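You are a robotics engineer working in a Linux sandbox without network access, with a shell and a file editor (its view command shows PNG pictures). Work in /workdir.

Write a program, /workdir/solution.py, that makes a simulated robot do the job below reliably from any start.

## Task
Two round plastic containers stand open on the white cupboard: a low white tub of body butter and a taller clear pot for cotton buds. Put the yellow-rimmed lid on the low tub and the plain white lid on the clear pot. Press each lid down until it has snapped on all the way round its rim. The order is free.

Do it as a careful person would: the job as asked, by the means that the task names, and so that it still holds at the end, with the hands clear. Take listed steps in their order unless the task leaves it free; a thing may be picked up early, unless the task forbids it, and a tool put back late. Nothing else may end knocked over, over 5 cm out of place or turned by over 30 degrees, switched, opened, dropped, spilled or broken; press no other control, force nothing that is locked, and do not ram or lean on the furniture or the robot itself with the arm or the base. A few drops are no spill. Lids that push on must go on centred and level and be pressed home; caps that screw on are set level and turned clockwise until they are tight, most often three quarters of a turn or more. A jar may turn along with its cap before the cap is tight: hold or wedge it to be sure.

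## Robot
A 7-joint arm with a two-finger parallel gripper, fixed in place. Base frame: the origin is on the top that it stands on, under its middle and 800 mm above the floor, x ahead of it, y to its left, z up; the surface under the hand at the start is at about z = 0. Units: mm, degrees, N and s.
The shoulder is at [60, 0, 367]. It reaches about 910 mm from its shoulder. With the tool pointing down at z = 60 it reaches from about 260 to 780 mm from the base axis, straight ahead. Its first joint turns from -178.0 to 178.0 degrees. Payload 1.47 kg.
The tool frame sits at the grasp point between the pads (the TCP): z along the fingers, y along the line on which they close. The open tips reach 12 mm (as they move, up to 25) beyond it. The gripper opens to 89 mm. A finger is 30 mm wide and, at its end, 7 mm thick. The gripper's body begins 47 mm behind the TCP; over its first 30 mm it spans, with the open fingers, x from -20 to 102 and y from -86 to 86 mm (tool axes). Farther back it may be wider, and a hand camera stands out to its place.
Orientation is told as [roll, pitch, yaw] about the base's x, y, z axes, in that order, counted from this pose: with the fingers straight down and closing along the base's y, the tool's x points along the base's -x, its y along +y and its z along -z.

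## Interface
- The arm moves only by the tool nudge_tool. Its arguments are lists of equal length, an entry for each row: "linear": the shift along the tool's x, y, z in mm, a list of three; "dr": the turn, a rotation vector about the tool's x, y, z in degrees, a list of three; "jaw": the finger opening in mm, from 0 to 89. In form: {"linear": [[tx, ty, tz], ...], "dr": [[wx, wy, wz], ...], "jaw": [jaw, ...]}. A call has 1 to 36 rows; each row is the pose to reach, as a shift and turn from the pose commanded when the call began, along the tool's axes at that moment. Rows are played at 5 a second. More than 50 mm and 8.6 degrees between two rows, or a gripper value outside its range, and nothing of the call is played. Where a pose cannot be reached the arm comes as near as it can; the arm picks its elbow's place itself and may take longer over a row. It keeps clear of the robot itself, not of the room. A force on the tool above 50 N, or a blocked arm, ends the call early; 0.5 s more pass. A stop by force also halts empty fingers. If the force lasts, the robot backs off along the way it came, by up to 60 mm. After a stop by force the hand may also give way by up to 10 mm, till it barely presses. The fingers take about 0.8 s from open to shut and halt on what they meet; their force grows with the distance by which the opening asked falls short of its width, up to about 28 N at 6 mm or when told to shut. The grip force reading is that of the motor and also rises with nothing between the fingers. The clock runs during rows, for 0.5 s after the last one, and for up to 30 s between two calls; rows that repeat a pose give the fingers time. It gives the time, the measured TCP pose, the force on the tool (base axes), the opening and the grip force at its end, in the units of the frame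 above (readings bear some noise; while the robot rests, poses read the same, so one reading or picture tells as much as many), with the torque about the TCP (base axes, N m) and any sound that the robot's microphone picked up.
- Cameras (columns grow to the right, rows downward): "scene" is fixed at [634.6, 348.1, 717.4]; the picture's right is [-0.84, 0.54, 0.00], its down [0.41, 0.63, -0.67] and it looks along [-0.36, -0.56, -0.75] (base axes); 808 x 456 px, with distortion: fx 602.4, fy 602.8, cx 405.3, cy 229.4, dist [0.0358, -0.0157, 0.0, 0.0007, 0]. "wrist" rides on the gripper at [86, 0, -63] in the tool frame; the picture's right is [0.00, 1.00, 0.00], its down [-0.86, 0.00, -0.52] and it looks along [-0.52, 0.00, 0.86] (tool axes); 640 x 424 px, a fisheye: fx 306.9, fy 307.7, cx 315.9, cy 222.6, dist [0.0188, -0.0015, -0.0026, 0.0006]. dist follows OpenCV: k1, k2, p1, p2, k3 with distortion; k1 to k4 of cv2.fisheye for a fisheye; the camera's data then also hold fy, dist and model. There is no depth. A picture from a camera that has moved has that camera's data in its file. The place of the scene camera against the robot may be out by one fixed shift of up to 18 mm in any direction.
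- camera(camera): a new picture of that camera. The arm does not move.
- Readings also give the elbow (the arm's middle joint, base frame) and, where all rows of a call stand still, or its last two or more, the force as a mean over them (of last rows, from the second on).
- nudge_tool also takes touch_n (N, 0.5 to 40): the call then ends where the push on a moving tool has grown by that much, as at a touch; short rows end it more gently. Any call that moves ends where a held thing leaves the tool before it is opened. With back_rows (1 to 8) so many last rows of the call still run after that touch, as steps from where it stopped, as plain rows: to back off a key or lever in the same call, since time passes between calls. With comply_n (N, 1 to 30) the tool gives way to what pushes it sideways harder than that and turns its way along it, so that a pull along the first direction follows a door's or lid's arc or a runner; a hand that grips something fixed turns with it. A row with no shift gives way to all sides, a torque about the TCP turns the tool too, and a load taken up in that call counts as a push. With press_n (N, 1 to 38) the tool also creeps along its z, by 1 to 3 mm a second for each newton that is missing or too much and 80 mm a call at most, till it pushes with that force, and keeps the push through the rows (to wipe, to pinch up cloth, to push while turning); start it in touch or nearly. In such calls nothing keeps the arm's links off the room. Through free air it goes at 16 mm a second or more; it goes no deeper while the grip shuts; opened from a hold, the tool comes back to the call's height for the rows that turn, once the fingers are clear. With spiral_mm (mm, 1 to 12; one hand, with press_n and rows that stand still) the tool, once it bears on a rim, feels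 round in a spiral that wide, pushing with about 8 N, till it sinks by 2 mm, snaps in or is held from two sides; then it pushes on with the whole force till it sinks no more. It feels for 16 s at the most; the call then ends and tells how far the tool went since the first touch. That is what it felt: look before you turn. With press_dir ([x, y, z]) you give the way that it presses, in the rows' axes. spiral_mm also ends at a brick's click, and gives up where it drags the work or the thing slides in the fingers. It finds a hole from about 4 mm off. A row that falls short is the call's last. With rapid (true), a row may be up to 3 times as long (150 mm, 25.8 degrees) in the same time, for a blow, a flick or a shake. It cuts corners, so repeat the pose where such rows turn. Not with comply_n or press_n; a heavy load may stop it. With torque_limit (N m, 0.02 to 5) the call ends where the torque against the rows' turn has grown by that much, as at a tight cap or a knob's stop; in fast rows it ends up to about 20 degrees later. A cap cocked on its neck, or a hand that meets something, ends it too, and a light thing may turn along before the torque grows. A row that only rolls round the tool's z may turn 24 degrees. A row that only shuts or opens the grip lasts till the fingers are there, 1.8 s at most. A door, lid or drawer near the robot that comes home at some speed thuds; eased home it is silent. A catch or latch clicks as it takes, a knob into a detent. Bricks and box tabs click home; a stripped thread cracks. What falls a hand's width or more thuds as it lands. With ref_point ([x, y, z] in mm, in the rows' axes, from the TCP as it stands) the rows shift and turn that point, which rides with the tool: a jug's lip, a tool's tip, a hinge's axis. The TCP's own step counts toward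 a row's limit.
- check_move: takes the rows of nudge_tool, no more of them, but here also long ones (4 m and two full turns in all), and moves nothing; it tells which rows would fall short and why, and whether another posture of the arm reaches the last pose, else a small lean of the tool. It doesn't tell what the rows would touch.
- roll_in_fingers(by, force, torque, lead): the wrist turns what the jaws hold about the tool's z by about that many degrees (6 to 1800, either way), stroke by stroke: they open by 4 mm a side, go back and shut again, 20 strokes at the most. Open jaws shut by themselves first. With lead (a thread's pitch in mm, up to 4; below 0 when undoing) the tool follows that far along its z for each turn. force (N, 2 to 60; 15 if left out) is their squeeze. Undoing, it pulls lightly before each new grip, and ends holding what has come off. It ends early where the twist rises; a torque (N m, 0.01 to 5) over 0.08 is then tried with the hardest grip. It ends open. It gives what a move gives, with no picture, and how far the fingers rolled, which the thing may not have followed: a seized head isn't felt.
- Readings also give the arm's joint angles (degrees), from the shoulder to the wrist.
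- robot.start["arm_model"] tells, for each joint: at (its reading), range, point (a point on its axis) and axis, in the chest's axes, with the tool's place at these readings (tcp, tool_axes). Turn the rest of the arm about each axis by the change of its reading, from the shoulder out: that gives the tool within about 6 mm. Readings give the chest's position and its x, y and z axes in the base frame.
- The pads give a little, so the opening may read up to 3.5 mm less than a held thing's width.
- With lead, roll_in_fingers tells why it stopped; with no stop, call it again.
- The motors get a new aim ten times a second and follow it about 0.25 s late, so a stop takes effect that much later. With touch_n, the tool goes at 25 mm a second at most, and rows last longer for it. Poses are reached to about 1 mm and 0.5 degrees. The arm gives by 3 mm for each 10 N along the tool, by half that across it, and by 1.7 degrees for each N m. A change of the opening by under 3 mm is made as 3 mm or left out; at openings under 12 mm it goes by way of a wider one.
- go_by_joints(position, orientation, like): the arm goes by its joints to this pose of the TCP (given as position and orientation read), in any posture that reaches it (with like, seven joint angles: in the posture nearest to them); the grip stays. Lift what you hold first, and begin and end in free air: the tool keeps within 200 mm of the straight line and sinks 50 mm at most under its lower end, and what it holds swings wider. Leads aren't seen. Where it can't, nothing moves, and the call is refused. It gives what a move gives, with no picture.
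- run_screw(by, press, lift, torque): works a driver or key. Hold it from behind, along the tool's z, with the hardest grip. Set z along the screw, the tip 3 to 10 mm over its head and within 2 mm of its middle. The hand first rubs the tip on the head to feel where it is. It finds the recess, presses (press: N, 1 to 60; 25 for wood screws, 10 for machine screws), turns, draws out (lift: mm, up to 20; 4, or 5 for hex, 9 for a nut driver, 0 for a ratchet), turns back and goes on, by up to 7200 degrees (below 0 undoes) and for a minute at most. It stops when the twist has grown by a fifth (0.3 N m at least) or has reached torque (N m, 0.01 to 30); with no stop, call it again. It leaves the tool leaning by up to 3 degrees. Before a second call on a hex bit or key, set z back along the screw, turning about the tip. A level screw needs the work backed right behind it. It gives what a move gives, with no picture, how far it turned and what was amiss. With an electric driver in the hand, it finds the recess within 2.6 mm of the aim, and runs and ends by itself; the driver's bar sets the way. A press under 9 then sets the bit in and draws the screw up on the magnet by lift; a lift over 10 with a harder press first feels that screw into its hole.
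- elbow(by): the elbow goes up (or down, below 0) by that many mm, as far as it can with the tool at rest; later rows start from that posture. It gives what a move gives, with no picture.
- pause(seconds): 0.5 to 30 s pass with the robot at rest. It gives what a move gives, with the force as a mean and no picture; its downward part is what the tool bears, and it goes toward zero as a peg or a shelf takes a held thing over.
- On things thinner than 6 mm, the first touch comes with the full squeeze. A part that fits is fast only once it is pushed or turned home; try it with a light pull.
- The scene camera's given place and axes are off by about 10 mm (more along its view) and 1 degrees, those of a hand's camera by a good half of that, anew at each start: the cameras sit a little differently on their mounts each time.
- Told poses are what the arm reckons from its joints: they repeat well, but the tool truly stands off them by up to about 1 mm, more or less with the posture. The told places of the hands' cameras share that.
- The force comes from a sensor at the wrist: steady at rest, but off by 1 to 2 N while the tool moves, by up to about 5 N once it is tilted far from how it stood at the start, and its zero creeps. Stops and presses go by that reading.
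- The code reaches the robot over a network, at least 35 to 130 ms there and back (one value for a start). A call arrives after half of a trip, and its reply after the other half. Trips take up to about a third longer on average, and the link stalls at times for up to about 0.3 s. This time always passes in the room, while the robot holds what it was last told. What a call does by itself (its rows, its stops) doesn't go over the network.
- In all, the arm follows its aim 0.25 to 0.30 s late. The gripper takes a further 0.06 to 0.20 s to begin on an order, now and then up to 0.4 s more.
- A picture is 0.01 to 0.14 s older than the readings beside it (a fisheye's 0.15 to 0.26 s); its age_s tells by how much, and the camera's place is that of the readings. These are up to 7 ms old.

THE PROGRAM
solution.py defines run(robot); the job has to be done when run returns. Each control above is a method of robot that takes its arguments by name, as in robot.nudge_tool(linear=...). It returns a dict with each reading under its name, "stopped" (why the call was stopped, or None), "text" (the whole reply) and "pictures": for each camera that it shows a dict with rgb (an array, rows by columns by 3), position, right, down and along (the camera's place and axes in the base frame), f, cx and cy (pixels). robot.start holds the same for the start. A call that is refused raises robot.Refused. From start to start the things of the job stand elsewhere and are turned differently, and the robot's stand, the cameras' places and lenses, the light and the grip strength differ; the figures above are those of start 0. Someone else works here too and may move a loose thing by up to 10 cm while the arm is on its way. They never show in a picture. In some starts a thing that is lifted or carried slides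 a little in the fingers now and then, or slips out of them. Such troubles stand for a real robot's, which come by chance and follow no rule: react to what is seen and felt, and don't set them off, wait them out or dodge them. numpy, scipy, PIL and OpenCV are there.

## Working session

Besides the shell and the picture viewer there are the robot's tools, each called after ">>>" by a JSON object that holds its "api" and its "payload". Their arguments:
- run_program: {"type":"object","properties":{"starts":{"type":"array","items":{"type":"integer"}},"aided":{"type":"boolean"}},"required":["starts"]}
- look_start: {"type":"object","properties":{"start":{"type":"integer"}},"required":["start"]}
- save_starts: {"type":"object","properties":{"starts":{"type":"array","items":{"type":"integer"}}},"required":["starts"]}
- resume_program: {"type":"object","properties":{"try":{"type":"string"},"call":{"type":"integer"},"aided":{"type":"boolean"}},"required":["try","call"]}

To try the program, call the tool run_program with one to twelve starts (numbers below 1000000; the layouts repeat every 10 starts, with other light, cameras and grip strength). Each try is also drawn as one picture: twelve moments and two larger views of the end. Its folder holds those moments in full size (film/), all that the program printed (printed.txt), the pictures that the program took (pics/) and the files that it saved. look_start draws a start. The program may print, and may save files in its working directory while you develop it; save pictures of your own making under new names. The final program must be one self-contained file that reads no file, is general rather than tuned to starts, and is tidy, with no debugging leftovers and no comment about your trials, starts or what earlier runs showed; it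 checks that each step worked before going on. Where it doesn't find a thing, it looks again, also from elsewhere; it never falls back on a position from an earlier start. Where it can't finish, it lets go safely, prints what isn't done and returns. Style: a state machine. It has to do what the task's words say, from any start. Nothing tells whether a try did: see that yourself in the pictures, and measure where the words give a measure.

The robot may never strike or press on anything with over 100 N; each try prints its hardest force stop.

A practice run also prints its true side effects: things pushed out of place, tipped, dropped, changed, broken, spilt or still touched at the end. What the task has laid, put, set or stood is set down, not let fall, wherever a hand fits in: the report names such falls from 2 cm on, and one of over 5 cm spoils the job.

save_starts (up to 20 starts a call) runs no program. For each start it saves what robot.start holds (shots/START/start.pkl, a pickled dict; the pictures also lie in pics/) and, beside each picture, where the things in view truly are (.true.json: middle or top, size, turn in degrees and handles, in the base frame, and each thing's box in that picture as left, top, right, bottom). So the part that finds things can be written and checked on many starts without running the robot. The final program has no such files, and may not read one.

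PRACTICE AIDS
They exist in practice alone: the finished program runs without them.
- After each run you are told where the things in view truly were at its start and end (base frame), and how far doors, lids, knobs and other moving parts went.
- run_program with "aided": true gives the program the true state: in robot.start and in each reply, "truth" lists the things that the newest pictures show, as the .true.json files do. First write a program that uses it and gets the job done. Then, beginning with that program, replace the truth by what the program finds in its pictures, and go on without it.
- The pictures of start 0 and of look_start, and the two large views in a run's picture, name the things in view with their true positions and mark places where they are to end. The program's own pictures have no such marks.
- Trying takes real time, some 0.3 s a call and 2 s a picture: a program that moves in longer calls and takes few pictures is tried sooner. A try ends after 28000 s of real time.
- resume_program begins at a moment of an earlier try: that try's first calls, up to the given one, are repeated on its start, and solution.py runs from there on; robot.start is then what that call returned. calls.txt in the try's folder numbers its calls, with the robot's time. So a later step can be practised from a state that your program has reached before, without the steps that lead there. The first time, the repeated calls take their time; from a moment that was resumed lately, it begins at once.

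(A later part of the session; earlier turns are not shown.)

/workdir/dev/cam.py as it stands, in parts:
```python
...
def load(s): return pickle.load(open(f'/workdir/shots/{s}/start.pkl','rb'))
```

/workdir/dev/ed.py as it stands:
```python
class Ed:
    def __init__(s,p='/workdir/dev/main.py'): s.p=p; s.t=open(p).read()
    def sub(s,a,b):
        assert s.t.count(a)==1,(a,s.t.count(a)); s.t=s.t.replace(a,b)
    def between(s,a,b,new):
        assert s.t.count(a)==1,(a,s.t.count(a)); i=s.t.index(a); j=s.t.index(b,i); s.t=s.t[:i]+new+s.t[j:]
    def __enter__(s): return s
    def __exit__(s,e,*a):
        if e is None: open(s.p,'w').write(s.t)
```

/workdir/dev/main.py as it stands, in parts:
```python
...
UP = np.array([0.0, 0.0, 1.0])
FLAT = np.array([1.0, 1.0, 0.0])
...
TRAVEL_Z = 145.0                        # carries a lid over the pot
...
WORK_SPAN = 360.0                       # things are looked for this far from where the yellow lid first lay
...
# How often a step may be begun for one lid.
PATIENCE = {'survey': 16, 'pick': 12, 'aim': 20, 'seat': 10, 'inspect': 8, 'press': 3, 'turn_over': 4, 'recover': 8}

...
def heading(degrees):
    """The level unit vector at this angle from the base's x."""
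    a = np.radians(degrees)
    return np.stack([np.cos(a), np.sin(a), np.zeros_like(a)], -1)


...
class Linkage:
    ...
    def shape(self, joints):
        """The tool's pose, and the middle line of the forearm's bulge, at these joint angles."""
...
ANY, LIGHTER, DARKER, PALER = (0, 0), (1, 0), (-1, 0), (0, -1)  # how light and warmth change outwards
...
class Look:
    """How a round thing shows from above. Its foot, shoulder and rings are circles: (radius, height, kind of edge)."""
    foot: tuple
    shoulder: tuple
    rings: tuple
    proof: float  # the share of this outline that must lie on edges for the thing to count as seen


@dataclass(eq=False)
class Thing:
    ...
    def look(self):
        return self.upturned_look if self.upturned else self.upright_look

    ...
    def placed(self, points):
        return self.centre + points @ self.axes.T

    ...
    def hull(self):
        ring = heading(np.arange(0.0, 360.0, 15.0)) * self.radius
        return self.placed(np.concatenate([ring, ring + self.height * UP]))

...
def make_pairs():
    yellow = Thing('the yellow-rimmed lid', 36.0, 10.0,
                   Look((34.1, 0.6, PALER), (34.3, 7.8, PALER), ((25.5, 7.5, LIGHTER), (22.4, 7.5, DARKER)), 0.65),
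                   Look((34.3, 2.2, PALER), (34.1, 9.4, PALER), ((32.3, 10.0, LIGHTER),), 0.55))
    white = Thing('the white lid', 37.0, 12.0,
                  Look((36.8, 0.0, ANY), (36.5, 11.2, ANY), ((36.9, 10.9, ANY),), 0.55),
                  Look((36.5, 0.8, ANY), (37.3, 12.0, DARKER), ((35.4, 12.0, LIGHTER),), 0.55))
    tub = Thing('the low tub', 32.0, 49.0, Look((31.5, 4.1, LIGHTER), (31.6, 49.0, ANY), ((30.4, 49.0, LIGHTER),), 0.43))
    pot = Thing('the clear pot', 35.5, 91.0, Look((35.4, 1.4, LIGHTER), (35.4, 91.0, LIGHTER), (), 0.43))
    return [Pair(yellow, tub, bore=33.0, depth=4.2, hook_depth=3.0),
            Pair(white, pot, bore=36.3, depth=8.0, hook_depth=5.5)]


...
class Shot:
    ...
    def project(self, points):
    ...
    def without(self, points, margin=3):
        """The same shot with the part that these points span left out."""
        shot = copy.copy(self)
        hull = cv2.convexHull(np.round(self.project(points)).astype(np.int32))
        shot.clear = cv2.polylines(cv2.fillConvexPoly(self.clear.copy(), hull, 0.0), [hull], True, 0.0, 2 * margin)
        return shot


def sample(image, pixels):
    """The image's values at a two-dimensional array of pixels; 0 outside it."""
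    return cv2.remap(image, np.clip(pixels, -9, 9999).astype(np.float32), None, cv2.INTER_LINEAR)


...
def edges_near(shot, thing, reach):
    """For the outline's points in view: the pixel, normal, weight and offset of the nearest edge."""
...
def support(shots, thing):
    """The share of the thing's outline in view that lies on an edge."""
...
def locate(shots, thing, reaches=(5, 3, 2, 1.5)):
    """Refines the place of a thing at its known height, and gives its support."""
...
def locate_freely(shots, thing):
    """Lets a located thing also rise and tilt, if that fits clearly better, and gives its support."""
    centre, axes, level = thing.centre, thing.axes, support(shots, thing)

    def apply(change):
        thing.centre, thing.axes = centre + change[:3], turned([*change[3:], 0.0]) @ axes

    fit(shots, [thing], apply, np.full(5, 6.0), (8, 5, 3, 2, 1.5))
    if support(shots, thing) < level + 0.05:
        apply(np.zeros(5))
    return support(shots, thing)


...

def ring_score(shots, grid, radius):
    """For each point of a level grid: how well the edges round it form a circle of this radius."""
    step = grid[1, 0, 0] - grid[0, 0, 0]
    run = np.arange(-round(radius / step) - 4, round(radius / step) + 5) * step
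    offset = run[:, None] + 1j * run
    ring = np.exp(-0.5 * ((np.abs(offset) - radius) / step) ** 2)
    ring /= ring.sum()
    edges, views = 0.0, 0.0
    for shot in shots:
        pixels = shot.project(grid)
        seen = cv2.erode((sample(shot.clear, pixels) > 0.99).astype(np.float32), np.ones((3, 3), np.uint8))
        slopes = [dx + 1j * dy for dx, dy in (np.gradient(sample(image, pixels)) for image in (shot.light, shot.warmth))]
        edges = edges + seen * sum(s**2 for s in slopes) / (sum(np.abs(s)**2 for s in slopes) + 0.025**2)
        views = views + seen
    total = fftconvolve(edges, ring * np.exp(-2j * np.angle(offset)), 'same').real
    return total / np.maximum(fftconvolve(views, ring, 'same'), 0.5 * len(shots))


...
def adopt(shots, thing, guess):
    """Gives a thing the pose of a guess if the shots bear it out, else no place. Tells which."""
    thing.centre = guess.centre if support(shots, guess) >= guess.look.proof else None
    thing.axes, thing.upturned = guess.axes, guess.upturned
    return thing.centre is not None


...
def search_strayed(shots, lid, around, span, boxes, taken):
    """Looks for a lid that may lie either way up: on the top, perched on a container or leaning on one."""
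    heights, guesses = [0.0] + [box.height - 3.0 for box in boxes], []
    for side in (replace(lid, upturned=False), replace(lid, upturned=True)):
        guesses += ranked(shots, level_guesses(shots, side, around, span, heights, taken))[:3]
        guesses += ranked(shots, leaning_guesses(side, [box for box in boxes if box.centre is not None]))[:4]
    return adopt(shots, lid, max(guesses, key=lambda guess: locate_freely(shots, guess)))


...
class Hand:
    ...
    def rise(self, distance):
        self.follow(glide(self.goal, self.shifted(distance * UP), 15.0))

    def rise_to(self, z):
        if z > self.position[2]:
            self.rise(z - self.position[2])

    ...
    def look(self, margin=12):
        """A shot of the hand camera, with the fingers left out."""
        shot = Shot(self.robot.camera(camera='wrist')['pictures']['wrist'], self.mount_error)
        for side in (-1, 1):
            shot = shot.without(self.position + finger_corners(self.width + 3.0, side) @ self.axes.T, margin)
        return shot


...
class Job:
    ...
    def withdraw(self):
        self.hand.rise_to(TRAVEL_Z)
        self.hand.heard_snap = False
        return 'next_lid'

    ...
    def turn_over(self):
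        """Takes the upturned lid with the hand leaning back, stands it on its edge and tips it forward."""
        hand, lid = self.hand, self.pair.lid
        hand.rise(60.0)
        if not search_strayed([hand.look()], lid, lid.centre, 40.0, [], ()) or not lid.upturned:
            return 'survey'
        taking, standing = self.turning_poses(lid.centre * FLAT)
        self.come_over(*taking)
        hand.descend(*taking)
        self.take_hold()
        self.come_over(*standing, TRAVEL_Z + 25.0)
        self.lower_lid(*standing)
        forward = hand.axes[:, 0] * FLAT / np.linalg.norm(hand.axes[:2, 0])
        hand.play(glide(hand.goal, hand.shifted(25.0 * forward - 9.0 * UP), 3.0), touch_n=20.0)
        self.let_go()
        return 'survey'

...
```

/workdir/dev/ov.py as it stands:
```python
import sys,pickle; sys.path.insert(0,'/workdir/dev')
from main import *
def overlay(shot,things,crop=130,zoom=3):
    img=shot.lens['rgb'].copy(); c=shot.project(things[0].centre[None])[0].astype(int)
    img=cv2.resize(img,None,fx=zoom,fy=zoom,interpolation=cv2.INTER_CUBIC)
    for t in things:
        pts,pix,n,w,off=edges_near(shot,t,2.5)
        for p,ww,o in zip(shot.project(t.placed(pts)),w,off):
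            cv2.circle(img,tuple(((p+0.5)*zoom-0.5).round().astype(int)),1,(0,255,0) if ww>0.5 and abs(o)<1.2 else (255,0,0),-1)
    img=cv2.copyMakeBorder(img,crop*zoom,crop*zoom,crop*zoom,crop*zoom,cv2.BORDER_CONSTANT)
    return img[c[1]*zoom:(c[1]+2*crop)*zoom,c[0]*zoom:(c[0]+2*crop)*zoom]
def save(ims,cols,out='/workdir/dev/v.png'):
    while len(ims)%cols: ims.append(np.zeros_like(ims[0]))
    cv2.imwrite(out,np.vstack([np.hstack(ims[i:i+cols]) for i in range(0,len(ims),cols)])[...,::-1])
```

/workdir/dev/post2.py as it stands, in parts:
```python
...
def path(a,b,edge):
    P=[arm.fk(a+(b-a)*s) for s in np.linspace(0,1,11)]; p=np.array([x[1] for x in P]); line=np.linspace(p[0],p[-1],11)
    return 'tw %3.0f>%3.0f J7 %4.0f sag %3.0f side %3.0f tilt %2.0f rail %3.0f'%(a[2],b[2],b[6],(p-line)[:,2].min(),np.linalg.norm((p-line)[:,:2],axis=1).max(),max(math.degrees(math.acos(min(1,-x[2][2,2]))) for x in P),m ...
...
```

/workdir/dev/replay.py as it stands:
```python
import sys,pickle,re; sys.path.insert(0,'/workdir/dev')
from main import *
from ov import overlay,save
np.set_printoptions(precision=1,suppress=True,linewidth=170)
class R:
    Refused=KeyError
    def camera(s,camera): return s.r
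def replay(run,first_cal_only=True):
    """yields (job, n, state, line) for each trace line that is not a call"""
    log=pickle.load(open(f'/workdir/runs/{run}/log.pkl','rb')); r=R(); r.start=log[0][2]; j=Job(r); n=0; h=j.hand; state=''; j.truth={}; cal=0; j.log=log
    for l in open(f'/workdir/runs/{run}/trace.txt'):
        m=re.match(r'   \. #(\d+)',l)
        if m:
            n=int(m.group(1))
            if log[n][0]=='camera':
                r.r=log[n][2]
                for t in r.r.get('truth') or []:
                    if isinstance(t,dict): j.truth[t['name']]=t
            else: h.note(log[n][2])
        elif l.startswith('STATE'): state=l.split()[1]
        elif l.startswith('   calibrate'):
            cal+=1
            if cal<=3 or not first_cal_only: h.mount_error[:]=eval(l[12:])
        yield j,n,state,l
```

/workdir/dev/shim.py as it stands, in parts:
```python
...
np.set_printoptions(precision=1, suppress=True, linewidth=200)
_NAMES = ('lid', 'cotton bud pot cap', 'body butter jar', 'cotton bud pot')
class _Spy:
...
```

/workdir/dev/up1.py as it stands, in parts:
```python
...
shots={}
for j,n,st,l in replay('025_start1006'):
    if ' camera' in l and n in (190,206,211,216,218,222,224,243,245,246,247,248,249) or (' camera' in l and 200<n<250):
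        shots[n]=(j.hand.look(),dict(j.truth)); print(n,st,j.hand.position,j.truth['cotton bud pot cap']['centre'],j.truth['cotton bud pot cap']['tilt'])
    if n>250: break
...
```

View /workdir/dev/v.png

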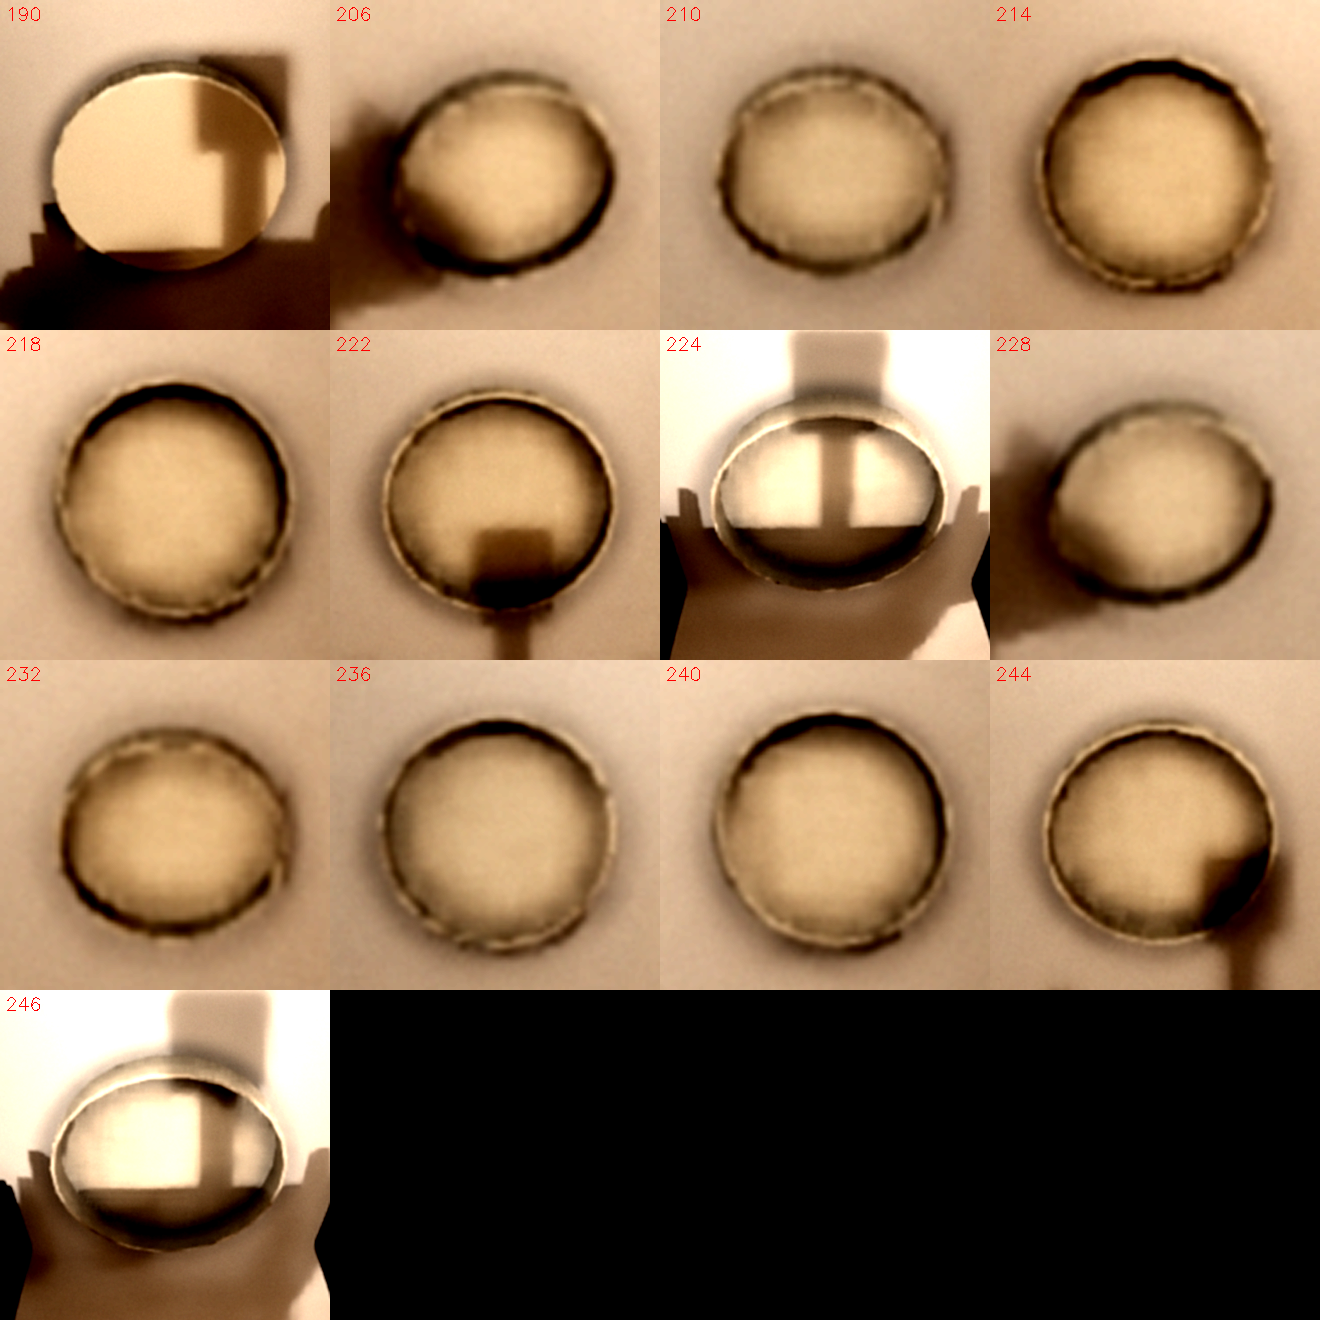

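```bash
cd /workdir/dev && cat > up2.py <<'EOF'
from replay import *
import pickle
def collect(run,maxn=1e9):
    out=[]
    for j,n,st,l in replay(run):
        if ' camera' in l and st in('survey','pick','turn_over') and n<maxn:
            out.append((n,st,j.hand.look(),dict(j.truth),j.hand.mount_error))
    return out
def prof(shots,c,z):
    a=np.arange(0,360,10.); rs=np.array([8,14,20,24,27,30,32,34,36,39,43.])
    P=[]
    for s in shots:
        pts=c+z*UP+rs[:,None,None]*heading(a)[None]
        px=s.project(pts); L=sample(s.light,px); ok=(sample(s.clear,px)>.99).all(0)
        P.append((L-L[2])[:,ok])
    P=np.concatenate(P,1); return np.median(P,1)*100 if P.shape[1] else None
np.set_printoptions(precision=1,suppress=True,linewidth=170)
for run,mx in (('025_start1006',330),('019_start29',1e9)):
    d=collect(run,mx)
    for name,h in (('cotton bud pot cap',12),('lid',10)):
        grp=[]
        for n,st,s,tr,_ in d:
            t=tr.get(name)
            if not t or t['centre'][2]>10: continue
            if st!='survey': 
                print(run,name[-3:],n,st,t['tilt'],prof([s],np.array([*t['centre'][:2],0.]),h)); continue
            grp.append(s)
            if len(grp)==4:
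                print(run,name[-3:],n,st,t['tilt'],prof(grp,np.array([*t['centre'][:2],0.]),h)); grp=[]
EOF
python up2.py
```

```text
025_start1006 cap 16 survey 0 [  0.1  -0.    0.   -0.1  -0.1  -0.1  -0.1  -1.4  -9.5 -20.8 -15.5]
025_start1006 cap 20 pick 0 None
025_start1006 cap 22 pick 0 None
025_start1006 cap 33 turn_over 0 [  1.9   1.    0.   -0.5  -1.   -1.5  -1.6  -2.2 -28.  -33.1 -14.5]
025_start1006 cap 61 survey 0 [  0.1   0.    0.   -0.1  -0.1  -0.1  -0.1  -1.6  -9.3 -19.4 -14.4]
025_start1006 cap 65 pick 0 [ -0.    0.1   0.    0.1   0.1   0.1   0.   -0.3  -9.2 -19.7 -11.5]
025_start1006 cap 67 pick 0 [ -1.6  -0.8   0.    0.4   1.    1.7   1.9   2.1   1.9 -13.6  -8.1]
025_start1006 cap 78 turn_over 0 [  2.2   1.1   0.   -0.6  -1.1  -1.3  -1.7  -1.8 -23.3 -38.9 -15.1]
025_start1006 cap 106 survey 0 [ -0.    0.    0.   -0.1  -0.1  -0.1  -0.2  -1.5  -9.1 -20.4 -15.1]
025_start1006 cap 110 pick 0 [  0.5   0.3   0.   -0.2  -0.6  -0.9  -1.   -1.3 -12.6 -26.7 -14.2]
025_start1006 cap 112 pick 0 [ -0.3  -0.2   0.   -0.1   0.5   0.7   0.8   0.8 -10.3 -25.5 -12.3]
025_start1006 cap 173 survey 0 [  0.2   0.1   0.    0.   -0.   -0.1  -0.2  -1.3 -10.  -19.8 -14.4]
025_start1006 cap 177 pick 0 [  0.7   0.4   0.   -0.2  -0.3  -0.5  -0.5  -2.7 -12.8 -19.6 -12.8]
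025_start1006 cap 179 pick 0 [ 14.7   2.5   0.   -0.4  -0.4  -0.5  -0.6  -1.4  -7.1 -18.3  -5.9]
025_start1006 cap 190 turn_over 0 [  1.6   1.1   0.   -2.   -5.3  -4.3  -3.   -2.6 -11.6 -30.5 -14.1]
025_start1006 cap 218 survey 180 [  4.2   3.2   0.   -4.4 -10.1 -17.7 -22.7 -23.5 -16.1 -10.1  -4.9]
025_start1006 cap 222 pick 180 [  3.1   1.5   0.   -4.1 -10.3 -18.  -25.3 -26.5 -11.5  -8.3  -1.3]
025_start1006 cap 224 pick 180 [  2.4   3.9   0.   -6.   -8.2 -11.8 -15.1 -18.1  -3.7  -1.8  -3.5]
025_start1006 cap 240 survey 180 [  4.4   3.2   0.   -4.7 -10.3 -18.  -23.9 -23.3 -15.9 -10.2  -4.6]
025_start1006 cap 244 pick 180 [  5.2   2.9   0.   -5.2 -10.3 -20.  -27.3 -33.1 -12.9 -10.1  -3.6]
025_start1006 cap 246 pick 180 [ 22.9   7.9   0.   -4.6  -6.8 -10.3 -12.6  -7.4   1.9   8.9  13.9]
025_start1006 cap 285 survey 180 [  3.8   2.9   0.   -4.4  -9.4 -16.2 -22.2 -21.4 -14.7  -9.7  -4.7]
025_start1006 cap 289 pick 180 [  3.5   2.8   0.   -5.8 -10.6 -20.  -27.6 -30.4 -13.8  -9.3  -2.9]
025_start1006 cap 291 pick 180 [ 15.6   9.9   0.   -6.5  -8.8  -8.6 -12.2 -10.6   1.6  -0.1   5.5]
025_start1006 cap 322 survey 180 [  3.8   2.8   0.   -4.3  -9.4 -16.3 -21.1 -20.6 -14.  -10.2  -4.3]
025_start1006 cap 326 pick 180 [  2.4   1.6   0.   -4.3  -9.3 -17.4 -23.7 -31.9 -11.8  -8.2  -1.1]
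025_start1006 cap 328 pick 180 [  4.4   3.4   0.   -5.2  -9.1 -13.8 -18.2 -18.6  -2.3  -3.7  -1.9]
025_start1006 lid 16 survey 0 [  8.3  11.7   0.  -44.3 -41.4 -38.9 -33.3 -26.  -19.  -10.3  -4.7]
025_start1006 lid 20 pick 0 [  3.2   7.7   0.  -74.7 -43.5 -46.  -39.5 -30.8 -21.1 -14.1  -7.1]
025_start1006 lid 22 pick 0 [ 22.7  21.8   0.  -65.4 -39.8 -39.3 -30.7 -24.3 -14.5  -3.4   1. ]
025_start1006 lid 33 turn_over 0 [  8.1  13.3   0.  -73.2 -44.6 -42.2 -39.7 -33.9 -36.  -28.8 -15.1]
025_start1006 lid 61 survey 180 [  3.2   2.4   0.   -3.4  -7.5 -11.4  -2.4  12.3  25.5  31.9  37.8]
025_start1006 lid 65 pick 180 [  1.9   1.2   0.   -3.   -7.2 -21.5 -15.1  14.4  23.9  31.7  39.2]
025_start1006 lid 67 pick 180 [  2.5   2.8   0.   -5.3 -11.7 -15.8 -16.6   5.2   5.1  22.2  35.3]
025_start1006 lid 78 turn_over 180 [  3.6   3.4   0.   -5.3 -13.  -28.1 -18.    5.6  16.1  29.3  41.3]
025_start1006 lid 106 survey 0 [  7.5  13.    0.  -46.4 -42.2 -38.6 -32.7 -27.  -19.6 -13.6  -8.5]
025_start1006 lid 110 pick 0 [  3.9   8.    0.  -72.7 -42.2 -45.2 -39.9 -30.1 -21.9 -13.6  -7.3]
025_start1006 lid 112 pick 0 [ 16.4  12.9   0.  -48.7 -46.7 -44.7 -45.4 -41.5 -40.6 -27.5 -13.6]
019_start29 cap 12 survey 0 [  0.1   0.1   0.   -0.1  -0.2  -0.2  -0.1  -0.5  -8.4 -22.7 -15.1]
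019_start29 cap 15 pick 0 None
019_start29 cap 17 pick 0 None
019_start29 cap 42 survey 0 [  0.1   0.2   0.   -0.2  -0.3  -0.3  -0.3  -0.8  -8.6 -24.5 -18.1]
019_start29 cap 56 survey 0 [  0.3   0.1   0.   -0.2  -0.4  -0.4  -0.3  -0.9  -8.2 -23.2 -17.8]
019_start29 cap 68 pick 0 [  0.3   0.1   0.   -0.3  -0.3  -0.4  -0.5  -0.7 -10.  -22.6 -14.1]
019_start29 cap 70 pick 0 [ -0.7   0.2   0.   -0.1  -0.2  -0.8  -0.9  -1.9  -7.  -26.3 -10.9]
019_start29 cap 77 survey 0 [  0.2   0.    0.   -0.1  -0.3  -0.2  -0.1  -1.   -9.2 -23.7 -16.9]
019_start29 cap 89 pick 0 [  0.3   0.    0.   -0.4  -0.7  -0.4  -0.5  -0.9  -9.7 -23.2 -13.6]
019_start29 cap 91 pick 0 [ -0.4   0.1   0.   -0.6  -0.5  -1.1  -1.6  -2.4  -9.1 -25.7 -10.6]
019_start29 cap 107 survey 180 [ 1.9  1.5  0.  -1.2 -1.6 -2.5 -3.  -3.4 -4.5 -4.2 -4.6]
019_start29 cap 119 pick 180 [  4.4   3.1   0.   -5.3 -11.1 -20.  -30.3 -31.6 -14.6 -10.9  -7.4]
019_start29 cap 122 survey 180 [  2.9   2.4   0.   -3.5  -7.9 -14.6 -22.5 -23.8 -21.9 -17.3 -12.4]
019_start29 cap 134 pick 180 [  5.3   4.2   0.   -7.1 -15.  -23.8 -30.  -31.1 -11.2 -11.1  -6.5]
019_start29 cap 136 pick 180 [ 8.3  4.7  0.  -5.3 -9.7 -8.2 -9.7 -3.8 10.2 14.9 21.8]
019_start29 cap 210 survey 180 [ 0.1  0.3  0.  -0.4 -0.4 -0.6 -0.7 -0.7 -0.3 -0.2 -0.4]
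019_start29 cap 222 pick 180 [  2.8   2.    0.   -5.2 -12.4 -21.7 -25.6 -22.7 -14.4 -10.5  -4. ]
019_start29 cap 224 pick 180 [ 33.5  12.3   0.   -8.3  -9.9  -9.4 -11.9  -6.    3.7  -6.3  -2.4]
019_start29 cap 282 survey 180 [  5.7   4.1   0.   -5.   -9.6 -14.9 -15.8 -14.  -12.7 -10.4  -4.5]
019_start29 cap 294 pick 180 [  2.7   2.3   0.   -5.3 -14.  -21.5 -27.2 -26.  -14.2 -12.6  -5.4]
019_start29 cap 296 pick 180 [ 30.6  11.3   0.  -10.2 -13.1 -10.5 -13.7  -5.7   1.4  -8.6  -1.3]
019_start29 lid 12 survey 0 [  9.5  13.3   0.  -42.8 -36.9 -34.7 -30.  -24.8 -14.4  -8.7  -4.1]
019_start29 lid 15 pick 0 [  4.5  11.    0.  -56.9 -43.2 -38.2 -36.8 -28.9 -18.4 -11.   -2.8]
019_start29 lid 17 pick 0 [ 16.6  21.4   0.  -30.7 -47.8 -38.3 -36.4 -28.7 -28.1 -21.7 -12.6]
019_start29 lid 42 survey 180 [  2.5   1.8   0.   -3.2  -6.6 -13.1  -5.4  11.3  22.1  30.3  36.2]
019_start29 lid 56 survey 180 [  3.    2.3   0.   -2.8  -6.8 -11.3  -3.6  11.3  23.5  30.7  36. ]
019_start29 lid 68 pick 180 [  4.7   3.7   0.   -3.9  -9.3 -20.6 -15.4   3.9   8.   20.3  27.2]
019_start29 lid 70 pick 180 None
019_start29 lid 77 survey 180 [  2.3   2.1   0.   -3.1  -6.9 -12.4  -5.3  10.7  21.7  29.9  36.5]
019_start29 lid 89 pick 180 [  5.2   3.6   0.   -4.3 -10.9 -19.8 -13.9   4.4   8.3  19.3  27.7]
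019_start29 lid 91 pick 180 None
019_start29 lid 107 survey 180 [  2.5   1.7   0.   -3.3  -6.7 -10.1  -4.6   6.6  19.2  29.   35.9]
019_start29 lid 119 pick 180 [12.2  6.7  0.  -4.1 -7.  -8.7 -8.2 -3.4 -0.9  5.5 26.9]
019_start29 lid 122 survey 180 [  2.3   1.8   0.   -3.   -6.9 -13.3  -6.   10.1  22.5  31.4  38.5]
019_start29 lid 134 pick 180 [  9.1   6.3   0.   -5.3  -8.1 -11.   -9.6  -2.1  -6.8   7.5  24. ]
019_start29 lid 136 pick 180 [  3.    0.4   0.   -2.5  -3.2  -3.8  -1.7   0.1  -7.3 -24.4  23.6]
019_start29 lid 183 survey 180 [  1.8   1.6   0.   -3.3  -6.6 -13.1  -4.7   6.8  20.7  30.3  36.8]
019_start29 lid 210 survey 180 [  1.    0.9   0.   -2.3  -5.6 -10.3  -2.4   3.3  14.1  25.2  35.7]
019_start29 lid 222 pick 180 [  1.    1.3   0.   -2.8  -7.6 -13.8  -9.2   0.9  15.   25.7  34. ]
019_start29 lid 224 pick 180 [  1.9   2.    0.   -4.1 -11.6 -25.8  -8.3   7.3  17.4  27.4  38.3]
019_start29 lid 282 survey 180 [  1.7   1.4   0.   -3.1  -7.  -12.9  -6.3   9.1  23.4  30.5  38.3]
019_start29 lid 294 pick 180 [  1.7   1.3   0.   -2.5  -7.  -13.2 -10.7   2.4   7.5  24.9  34. ]
019_start29 lid 296 pick 180 [  2.1   1.5   0.   -4.1 -10.7 -27.  -10.1   5.7  18.1  27.7  38.2]
```

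```bash
cd /workdir/dev && cat > up3.py <<'EOF'
from replay import *
import pickle
data=[]
for run,mx in (('025_start1006',420),('019_start29',1e9)):
    for j,n,st,l in replay(run):
        if ' camera' in l and st in('survey','pick','turn_over') and n<mx:
            t=j.truth.get('cotton bud pot cap'); s=j.hand.look(); s.mount_error=s.mount_error.copy()
            if not t or t['centre'][2]>10 or t['tilt']<170: continue
            c=np.array([*t['centre'][:2],0.]); p=s.project(c[None])[0]
            if 40<p[0]<600 and 40<p[1]<380: data.append((run,n,st,s,c))
pickle.dump(data,open('upcap.pkl','wb'))
lid=make_pairs()[1].lid
for run,n,st,s,c in data:
    a=replace(lid,centre=c,upturned=True); b=replace(lid,centre=c)
    print(run[:3],n,st,'d%.0f'%np.linalg.norm(s.origin-c),'upturned %.2f'%locate([s],a),a.centre[:2]-c[:2],'upright %.2f'%locate([s],b),b.centre[:2]-c[:2])
EOF
python up3.py
```

```text
025 206 survey d419 upturned 0.45 [-0.2  0.4] upright 0.79 [-0.9  0. ]
025 210 survey d404 upturned 0.48 [0.8 0.9] upright 0.78 [1.4 0.8]
025 214 survey d357 upturned 0.47 [0.3 0.3] upright 0.56 [ 0.3 -2. ]
025 218 survey d363 upturned 0.50 [0.2 0.3] upright 0.69 [-1.   0.3]
025 222 pick d246 upturned 0.67 [0.3 0.6] upright 0.57 [-0.8  1.3]
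025 224 pick d131 upturned 0.60 [0.4 0.7] upright 0.65 [ 0.2 -0.1]
025 228 survey d420 upturned 0.41 [-0.1  0.9] upright 0.80 [-0.5  0.5]
025 232 survey d404 upturned 0.47 [0.8 0.9] upright 0.73 [1.4 1. ]
025 236 survey d356 upturned 0.46 [0.  0.2] upright 0.66 [-0.4 -2. ]
025 240 survey d363 upturned 0.52 [0.1 0.4] upright 0.71 [-1.1  0.4]
025 244 pick d246 upturned 0.66 [0.5 0.3] upright 0.57 [-0.7  0.8]
025 246 pick d131 upturned 0.67 [0.8 0.4] upright 0.75 [ 0.3 -0.6]
025 273 survey d424 upturned 0.41 [0.2 0.7] upright 0.78 [-0.5  0.1]
025 277 survey d409 upturned 0.46 [1.  0.6] upright 0.76 [1.3 0.9]
025 281 survey d359 upturned 0.50 [0.7 0.3] upright 0.52 [ 1.3 -2.1]
025 285 survey d364 upturned 0.52 [0.9 0.1] upright 0.62 [-0.2 -0.3]
025 289 pick d245 upturned 0.61 [1.  0.3] upright 0.47 [ 0.7 -1.5]
025 291 pick d131 upturned 0.65 [0.8 0.4] upright 0.72 [ 0.3 -0.3]
025 310 survey d423 upturned 0.42 [-0.1  0.6] upright 0.76 [-0.8  0.3]
025 314 survey d409 upturned 0.49 [0.9 0.4] upright 0.81 [1.2 0.4]
025 318 survey d359 upturned 0.47 [ 0.9 -0.1] upright 0.51 [ 1.5 -2.2]
025 322 survey d364 upturned 0.51 [0.4 0.1] upright 0.69 [-0.7  0.1]
025 326 pick d246 upturned 0.61 [0.8 0.4] upright 0.56 [-0.5  0.6]
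025 328 pick d130 upturned 0.61 [0.9 0.2] upright 0.63 [ 0.5 -0.3]
025 375 survey d424 upturned 0.43 [0.5 0.5] upright 0.78 [0.  0.2]
025 379 survey d410 upturned 0.50 [1.4 0.7] upright 0.81 [1.9 0.9]
025 383 survey d359 upturned 0.47 [0.8 0.2] upright 0.51 [ 1.4 -2.1]
025 387 survey d365 upturned 0.48 [0.8 0.4] upright 0.71 [-0.4  0.5]
025 391 pick d246 upturned 0.68 [1.1 0.6] upright 0.60 [-0.2  1.5]
025 393 pick d130 upturned 0.61 [1.2 0.5] upright 0.62 [ 0.7 -0.6]
025 397 survey d424 upturned 0.44 [0.4 0.7] upright 0.80 [-0.   0.4]
025 401 survey d409 upturned 0.50 [1.1 0.8] upright 0.80 [1.7 0.8]
025 405 survey d359 upturned 0.48 [0.8 0.1] upright 0.52 [ 1.6 -1.8]
025 409 survey d365 upturned 0.50 [0.6 0.3] upright 0.75 [-0.6  0.3]
025 413 pick d246 upturned 0.66 [0.9 0.3] upright 0.56 [-0.2  1.1]
025 415 pick d131 upturned 0.63 [1.2 0.4] upright 0.67 [ 0.4 -0.9]
019 107 survey d357 upturned 0.66 [-1.   0.3] upright 0.81 [-2.4  0.8]
019 110 survey d425 upturned 0.55 [-1.   0.4] upright 0.82 [-0.5  1.3]
019 119 pick d247 upturned 0.71 [-1.2 -0. ] upright 0.59 [-0.6  1. ]
019 122 survey d357 upturned 0.63 [-1.1  0.5] upright 0.81 [-2.4  0.9]
019 125 survey d425 upturned 0.51 [-1.   0.5] upright 0.78 [-0.9  1.6]
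019 134 pick d248 upturned 0.71 [-0.9  0.1] upright 0.61 [-1.3  1.3]
019 136 pick d133 upturned 0.66 [-1.3  0. ] upright 0.74 [-1.6 -0.6]
019 210 survey d464 upturned 0.51 [-2.   0.9] upright 0.87 [-2.9  0.4]
019 213 survey d481 upturned 0.50 [-1.5  1.1] upright 0.88 [-1.5  0.7]
019 216 survey d405 upturned 0.60 [-0.8  1.5] upright 0.74 [0.1 1.4]
019 219 survey d391 upturned 0.65 [-1.5  1.6] upright 0.72 [-2.4  2.2]
019 222 pick d249 upturned 0.76 [-1.5  1.3] upright 0.60 [-1.2 -0.7]
019 224 pick d136 upturned 0.66 [-1.6  1. ] upright 0.59 [-1.3 -0.8]
019 282 survey d464 upturned 0.48 [-1.8  0.2] upright 0.81 [-2.9 -0.6]
019 285 survey d482 upturned 0.49 [-1.3 -0.1] upright 0.91 [-1.2 -0.4]
019 288 survey d405 upturned 0.58 [-0.8  0.8] upright 0.81 [-0.1  1. ]
019 291 survey d391 upturned 0.64 [-1.5  1.2] upright 0.75 [-1.8  1.8]
019 294 pick d249 upturned 0.78 [-1.1  0.4] upright 0.64 [0.1 0.7]
019 296 pick d136 upturned 0.69 [-1.4  0.5] upright 0.76 [-2.  -0.4]
```

```bash
cd /workdir/dev && cat > e30.py <<'EOF'
from ed import Ed
with Ed() as e:
    e.sub("""    proof: float  # the share of this outline that must lie on edges for the thing to count as seen
""","""    proof: float        # the share of this outline that must lie on edges for the thing to count as seen
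    shade: float = 0.0  # how much darker a lid's face is near its rim than near its middle
""")
    e.sub("((25.5, 7.5, LIGHTER), (22.4, 7.5, DARKER)), 0.65),","((25.5, 7.5, LIGHTER), (22.4, 7.5, DARKER)), 0.65, 0.5),")
    e.sub("((32.3, 10.0, LIGHTER),), 0.55))","((32.3, 10.0, LIGHTER),), 0.55, 0.17))")
    e.sub("((35.4, 12.0, LIGHTER),), 0.55))","((35.4, 12.0, LIGHTER),), 0.55, 0.2))")
    e.sub('''if that fits clearly better, and gives its support."""''','''if that fits clearly better and is above the top. Gives its support."""''')
    e.sub("    if support(shots, thing) < level + 0.05:\n","    if support(shots, thing) < level + 0.05 or thing.centre[2] < -1.0:\n")
    e.sub('''def ring_score(shots''','''def shows_inside(shots, lid):
    """Whether the shading of a located lid is more like that of its inside than of its top."""
    rings = lid.placed(np.multiply.outer([14.0, 30.0], heading(np.arange(0.0, 360.0, 10.0))) + lid.height * UP)
    shades = []
    for shot in shots:
        pixels = shot.project(rings)
        inner, outer = sample(shot.light, pixels)
        shades.extend((inner - outer)[sample(shot.clear, pixels).min(0) > 0.99])
    shade = np.median(shades or [lid.look.shade])
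    return bool(abs(shade - lid.upturned_look.shade) < abs(shade - lid.upright_look.shade))


def ring_score(shots''')
    e.sub('''    return adopt(shots, lid, max(guesses, key=lambda guess: locate_freely(shots, guess)))
''','''    found = adopt(shots, lid, max(guesses, key=lambda guess: locate_freely(shots, guess)))
    lid.upturned = found and shows_inside(shots, lid)
    return found
''')
    e.sub('''        hand.rise(60.0)
        if not search_strayed''','''        hand.rise_to(TRAVEL_Z)
        if not search_strayed''')
EOF
python e30.py && cat > up4.py <<'EOF'
from replay import *
import time
for run,lo,hi in (('025_start1006',0,250),('019_start29',0,300)):
    views=[]
    for j,n,st,l in replay(run):
        if l.startswith('STATE'): views=[]
        if ' camera' in l and lo<n<hi and st in('survey','turn_over'):
            views.append(j.hand.look())
            if len(views)==4 or st=='turn_over':
                boxes=[]
                for p,nm in zip(j.pairs,('body butter jar','cotton bud pot')):
                    p.box.centre=np.array([*j.truth[nm]['centre'][:2],0.]); boxes.append(p.box)
                shots=views; taken=[]
                for p,nm in zip(j.pairs,('lid','cotton bud pot cap')):
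                    t=j.truth[nm]
                    if st=='turn_over' and np.hypot(*(np.array(t['centre'][:2])-j.hand.position[:2]))>40: continue
                    t0=time.time()
                    f=search_strayed(shots,p.lid,np.array([500.,0,0]) if st=='survey' else j.hand.position*FLAT,WORK_SPAN if st=='survey' else 40,boxes if st=='survey' else [],taken)
                    print(run[:3],n,st,nm[-3:],t['centre'],t['tilt'],'->',p.lid.centre,'tilt %.0f'%p.lid.tilt,p.lid.upturned,'OK' if f and p.lid.upturned==(t['tilt']>90) else 'BAD','%.1fs'%(time.time()-t0))
                    if f: taken.append(p.lid.centre); shots=[s.without(p.lid.hull()) for s in shots]
EOF
python up4.py
```

```text
025 16 survey lid [450.0, -100.0, 5.0] 0 -> [456.4 -95.9   0. ] tilt 0 False OK 9.9s
025 16 survey cap [450.0, 50.0, 6.0] 0 -> None tilt 0 False BAD 9.5s
025 33 turn_over lid [516.0, -66.0, 5.0] 0 -> [517.1 -66.1   0. ] tilt 0 False OK 0.3s
025 61 survey lid [532.0, -53.0, 5.0] 180 -> [532.3 -52.8  -0.1] tilt 2 True OK 9.4s
025 61 survey cap [450.0, 50.0, 6.0] 0 -> [450.8  50.3   0. ] tilt 0 False OK 8.9s
025 78 turn_over lid [524.0, -68.0, 5.0] 180 -> [524.3 -67.1   0.5] tilt 1 False BAD 0.3s
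025 106 survey lid [537.0, -64.0, 5.0] 0 -> [537.3 -64.    0. ] tilt 0 False OK 9.4s
025 106 survey cap [450.0, 50.0, 6.0] 0 -> [450.9  50.3   0. ] tilt 0 False OK 8.5s
025 173 survey lid [619.0, 99.0, 48.0] 0 -> [619.4  98.4  43.3] tilt 0 False OK 8.4s
025 173 survey cap [450.0, 50.0, 6.0] 0 -> [450.8  50.3   0. ] tilt 0 False OK 8.0s
025 190 turn_over cap [451.0, -1.0, 6.0] 0 -> [451.6  -0.8   0. ] tilt 0 True BAD 0.3s
025 218 survey lid [619.0, 99.0, 48.0] 0 -> [619.5  98.4  43.3] tilt 0 False OK 8.3s
025 218 survey cap [452.0, 13.0, 6.0] 180 -> [667.2 103.    8.9] tilt 72 False BAD 7.8s
025 240 survey lid [619.0, 99.0, 48.0] 0 -> [619.5  98.4  43.3] tilt 1 False OK 8.4s
025 240 survey cap [452.0, 13.0, 6.0] 180 -> [664.   91.1  19.2] tilt 72 False BAD 7.4s
019 12 survey lid [400.0, -150.0, 5.0] 0 -> None tilt 0 False BAD 8.4s
019 12 survey cap [400.0, 0.0, 6.0] 0 -> [394.9   2.6   0. ] tilt 0 False OK 8.5s
019 42 survey lid [452.0, -64.0, 5.0] 180 -> [450.9 -63.2  -0. ] tilt 1 True OK 9.2s
019 42 survey cap [400.0, 0.0, 6.0] 0 -> [398.6   0.5   0. ] tilt 0 False OK 8.6s
019 65 survey lid [452.0, -64.0, 5.0] 180 -> [450.9 -63.2  -0.1] tilt 2 True OK 9.0s
019 65 survey cap [400.0, 0.0, 6.0] 0 -> [398.7   0.5   0. ] tilt 0 False OK 8.5s
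019 86 survey lid [452.0, -64.0, 5.0] 180 -> [450.8 -62.9   0. ] tilt 0 True OK 8.8s
019 86 survey cap [400.0, 0.0, 6.0] 0 -> [398.7   0.5   0. ] tilt 0 False OK 8.5s
019 116 survey lid [451.0, -61.0, 5.0] 180 -> [449.5 -60.6   0. ] tilt 0 True OK 9.3s
019 116 survey cap [341.0, 104.0, 6.0] 180 -> [341.8  99.2   0. ] tilt 0 True OK 8.5s
019 131 survey lid [451.0, -61.0, 5.0] 180 -> [449.5 -60.6   0. ] tilt 0 True OK 9.1s
019 131 survey cap [341.0, 104.0, 6.0] 180 -> [339.  105.3   0. ] tilt 0 True OK 8.8s
019 192 survey lid [451.0, -61.0, 5.0] 180 -> None tilt 0 False BAD 9.0s
019 192 survey cap [339.0, -53.0, 132.0] 180 -> None tilt 0 False BAD 8.5s
019 219 survey lid [451.0, -61.0, 5.0] 180 -> [449.4 -60.4   0.1] tilt 1 True OK 9.0s
019 219 survey cap [400.0, -151.0, 6.0] 180 -> [ 398.2 -149.3    0. ] tilt 0 True OK 8.1s
019 291 survey lid [451.0, -61.0, 5.0] 180 -> [449.4 -60.3   0.2] tilt 1 True OK 8.2s
019 291 survey cap [401.0, -152.0, 6.0] 180 -> [ 400.  -151.4   -0.4] tilt 3 True OK 7.6s
```

```bash
cd /workdir/dev && cat > up5.py <<'EOF'
from replay import *
import pickle
data=pickle.load(open('upcap.pkl','rb'))
lid=make_pairs()[1].lid
# refine true centres with the upturned look per run/place
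groups={}
for run,n,st,s,c in data: groups.setdefault((run,tuple(c[:2])),[]).append(s)
G=[]
for (run,c),shots in groups.items():
    a=replace(lid,centre=np.array([*c,0.]),upturned=True); locate(shots,a); 
    G+= [(s,a.centre) for s in shots]
G=G[::2]
class One(Thing):
    def outline(self,eye):
        eye=eye-self.centre; a=np.arange(0,360,5.); near=heading(a)@eye>self.radius
        a=a[near] if self.half=='near' else a[~near]
        r,z,k=self.circ
        return heading(a)*r+z*UP,heading(a+90),np.tile(k,(len(a),1))
def sup(circ,half,sel):
    h=[]
    for s,c in G:
        d=np.linalg.norm(s.origin-c)
        if not sel(d): continue
        t=One('',37,12,None,centre=c); t.circ=circ; t.half=half
        slack=max(1,170/d); *_,w,o=edges_near(s,t,2.5*slack); h.extend(w*(abs(o)<1.2*slack))
    return np.mean(h)
for half in('near','far'):
  for kn,k in(('L',LIGHTER),('D',DARKER),('A',ANY)):
    R=[]
    for z in(0,1.5,12):
        for r in np.arange(33,38.6,0.5):
            c=(r,z,k); R.append((sup(c,half,lambda d:d>300),sup(c,half,lambda d:200<d<300),sup(c,half,lambda d:d<200),r,z))
    R.sort(key=lambda x:-(2*x[0]+x[1]+x[2]))
    print(half,kn,' | '.join('r%.1f z%.1f %.2f %.2f %.2f'%(x[3],x[4],*x[:3]) for x in R[:4]))
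EOF
python up5.py
```

```text
near L r35.5 z12.0 0.50 0.97 0.99 | r35.0 z12.0 0.49 0.97 0.96 | r34.5 z12.0 0.49 0.90 0.14 | r33.5 z1.5 0.37 0.86 0.12
near D r37.0 z12.0 0.46 0.46 0.61 | r36.5 z12.0 0.45 0.26 0.70 | r37.5 z12.0 0.45 0.49 0.17 | r38.0 z12.0 0.42 0.42 0.28
near A r35.5 z12.0 0.73 0.97 0.99 | r35.0 z12.0 0.63 0.97 0.96 | r33.5 z1.5 0.64 0.86 0.38 | r33.0 z1.5 0.62 0.72 0.44
far L r35.5 z12.0 0.79 0.92 0.70 | r35.0 z12.0 0.79 0.92 0.62 | r36.0 z12.0 0.75 0.63 0.65 | r34.5 z12.0 0.76 0.88 0.21
far D r35.0 z1.5 0.55 0.49 0.47 | r35.5 z1.5 0.53 0.48 0.53 | r36.0 z0.0 0.51 0.46 0.35 | r36.5 z0.0 0.46 0.40 0.49
far A r35.5 z12.0 0.81 0.92 0.64 | r35.0 z12.0 0.80 0.92 0.59 | r36.0 z12.0 0.83 0.64 0.62 | r34.5 z12.0 0.77 0.88 0.23
```

```bash
cd /workdir/dev && cat > up6.py <<'EOF'
from replay import *
import glob,os
D=[]  # (kind, upturned, shots, centre)
for run in sorted(os.path.basename(p) for p in glob.glob('../runs/020_*')):
    views=[]; pos={}
    for j,n,st,l in replay(run):
        if l.startswith('STATE'): k=0
        if l.startswith('STATE survey'): views=[]
        if ' camera' in l and st=='survey': views.append(j.hand.look())
        m=re.match(r'   search (yellow|white)\S* lid \[(.*?)\]',l)
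        if m and st=='survey':
            c=np.array(m.group(2).split(),float); pos[m.group(1)]=c
            if c[2]<1 and len(views)==4: D.append((m.group(1),False,'survey',views,c,run))
        if ' camera' in l and st=='pick':
            k+=1
            for nm,c in pos.items():
                if c[2]<1 and np.hypot(*(c-j.hand.position)[:2])<6: D.append((nm,False,'pick%d'%k,[j.hand.look()],c,run))
for run,mx in (('025_start1006',420),('019_start29',1e9)):
    views=[]
    for j,n,st,l in replay(run):
        if l.startswith('STATE'): k=0; views=[]
        if ' camera' in l and 30<n<mx and st in('survey','pick','turn_over'):
            views.append(j.hand.look()); k+=1
            for nm,key in(('yellow','lid'),('white','cotton bud pot cap')):
                t=j.truth.get(key)
                if not t or t['centre'][2]>10: continue
                c=np.array([*t['centre'][:2],0.])
                if st=='survey' and k==4: D.append((nm,t['tilt']>90,st,list(views),c,run))
                if st!='survey' and np.hypot(*(c-j.hand.position)[:2])<15: D.append((nm,t['tilt']>90,'pick%d'%(k if st=='pick' else 2),views[-1:],c,run))
def shade(shots,c,h,a,b):
    rings=c+np.multiply.outer([a,b],heading(np.arange(0,360,10.)))+h*UP; S=[]
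    for s in shots:
        px=s.project(rings); i,o=sample(s.light,px); S.extend((i-o)[sample(s.clear,px).min(0)>.99])
    return np.median(S)*100 if S else np.nan
for a,b in((14,30),(20,28),(20,30),(21,29),(18,29)):
    print(a,b)
    for nm in('yellow','white'):
        for up in(False,True):
            o=[]
            for st in('survey','pick1','pick2'):
                v=[shade(s,c,10 if nm=='yellow' else 12,a,b) for n_,u,s_,s,c,_ in D if (n_,u,s_)==(nm,up,st)]
                o.append('%s n%d %5.1f..%5.1f'%(st,len(v),np.nanmin(v),np.nanmax(v)))
            print('   ',nm[:5],'down' if up else 'up  ',' | '.join(o))
EOF
python up6.py
```

```text
14 30
    yello up   survey n10  39.8.. 52.8 | pick1 n10  55.3.. 59.4 | pick2 n11  38.5.. 73.5
    yello down survey n9  11.7.. 15.1 | pick1 n1  23.0.. 23.0 | pick2 n2  19.7.. 34.4
    white up   survey n26  -0.9..  0.6 | pick1 n13  -0.4..  0.8 | pick2 n14  -3.6.. 20.2
    white down survey n10  17.1.. 21.5 | pick1 n10  18.4.. 27.9 | pick2 n9  15.4.. 23.3
20 28
    yello up   survey n10  31.8.. 40.9 | pick1 n10  42.9.. 47.7 | pick2 n11  31.8.. 54.2
    yello down survey n9   6.1..  9.2 | pick1 n1   9.7..  9.7 | pick2 n2  12.6.. 16.4
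    white up   survey n26  -0.4..  0.4 | pick1 n13  -0.1..  0.6 | pick2 n14  -2.2..  5.8
    white down survey n10   9.7.. 12.8 | pick1 n10  11.8.. 17.2 | pick2 n9   7.5.. 11.6
20 30
    yello up   survey n10  29.5.. 39.1 | pick1 n10  40.1.. 47.2 | pick2 n11  24.6.. 60.0
    yello down survey n9   9.8.. 13.1 | pick1 n1  21.5.. 21.5 | pick2 n2  15.8.. 28.1
    white up   survey n26  -0.5..  0.3 | pick1 n13  -0.2..  0.6 | pick2 n14  -3.4..  4.3
    white down survey n10  14.4.. 18.0 | pick1 n10  16.9.. 23.8 | pick2 n9   8.2.. 13.8
21 29
    yello up   survey n10  20.2.. 27.6 | pick1 n10  31.5.. 40.7 | pick2 n11  18.4.. 49.5
    yello down survey n9   7.3.. 11.3 | pick1 n1  13.6.. 13.6 | pick2 n2  11.9.. 20.8
    white up   survey n26  -0.4..  0.3 | pick1 n13  -0.2..  0.8 | pick2 n14  -2.2..  3.7
    white down survey n10  10.8.. 14.4 | pick1 n10  13.5.. 18.9 | pick2 n9   5.9.. 11.6
18 29
    yello up   survey n10  39.1.. 52.3 | pick1 n10  53.7.. 63.0 | pick2 n11  41.3.. 61.9
    yello down survey n9   8.3.. 13.2 | pick1 n1  14.1.. 14.1 | pick2 n2  15.8.. 25.4
    white up   survey n26  -0.6..  0.3 | pick1 n13  -0.2..  0.8 | pick2 n14  -4.0.. 10.5
    white down survey n10  13.1.. 16.8 | pick1 n10  14.5.. 21.6 | pick2 n9  11.0.. 16.5
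```

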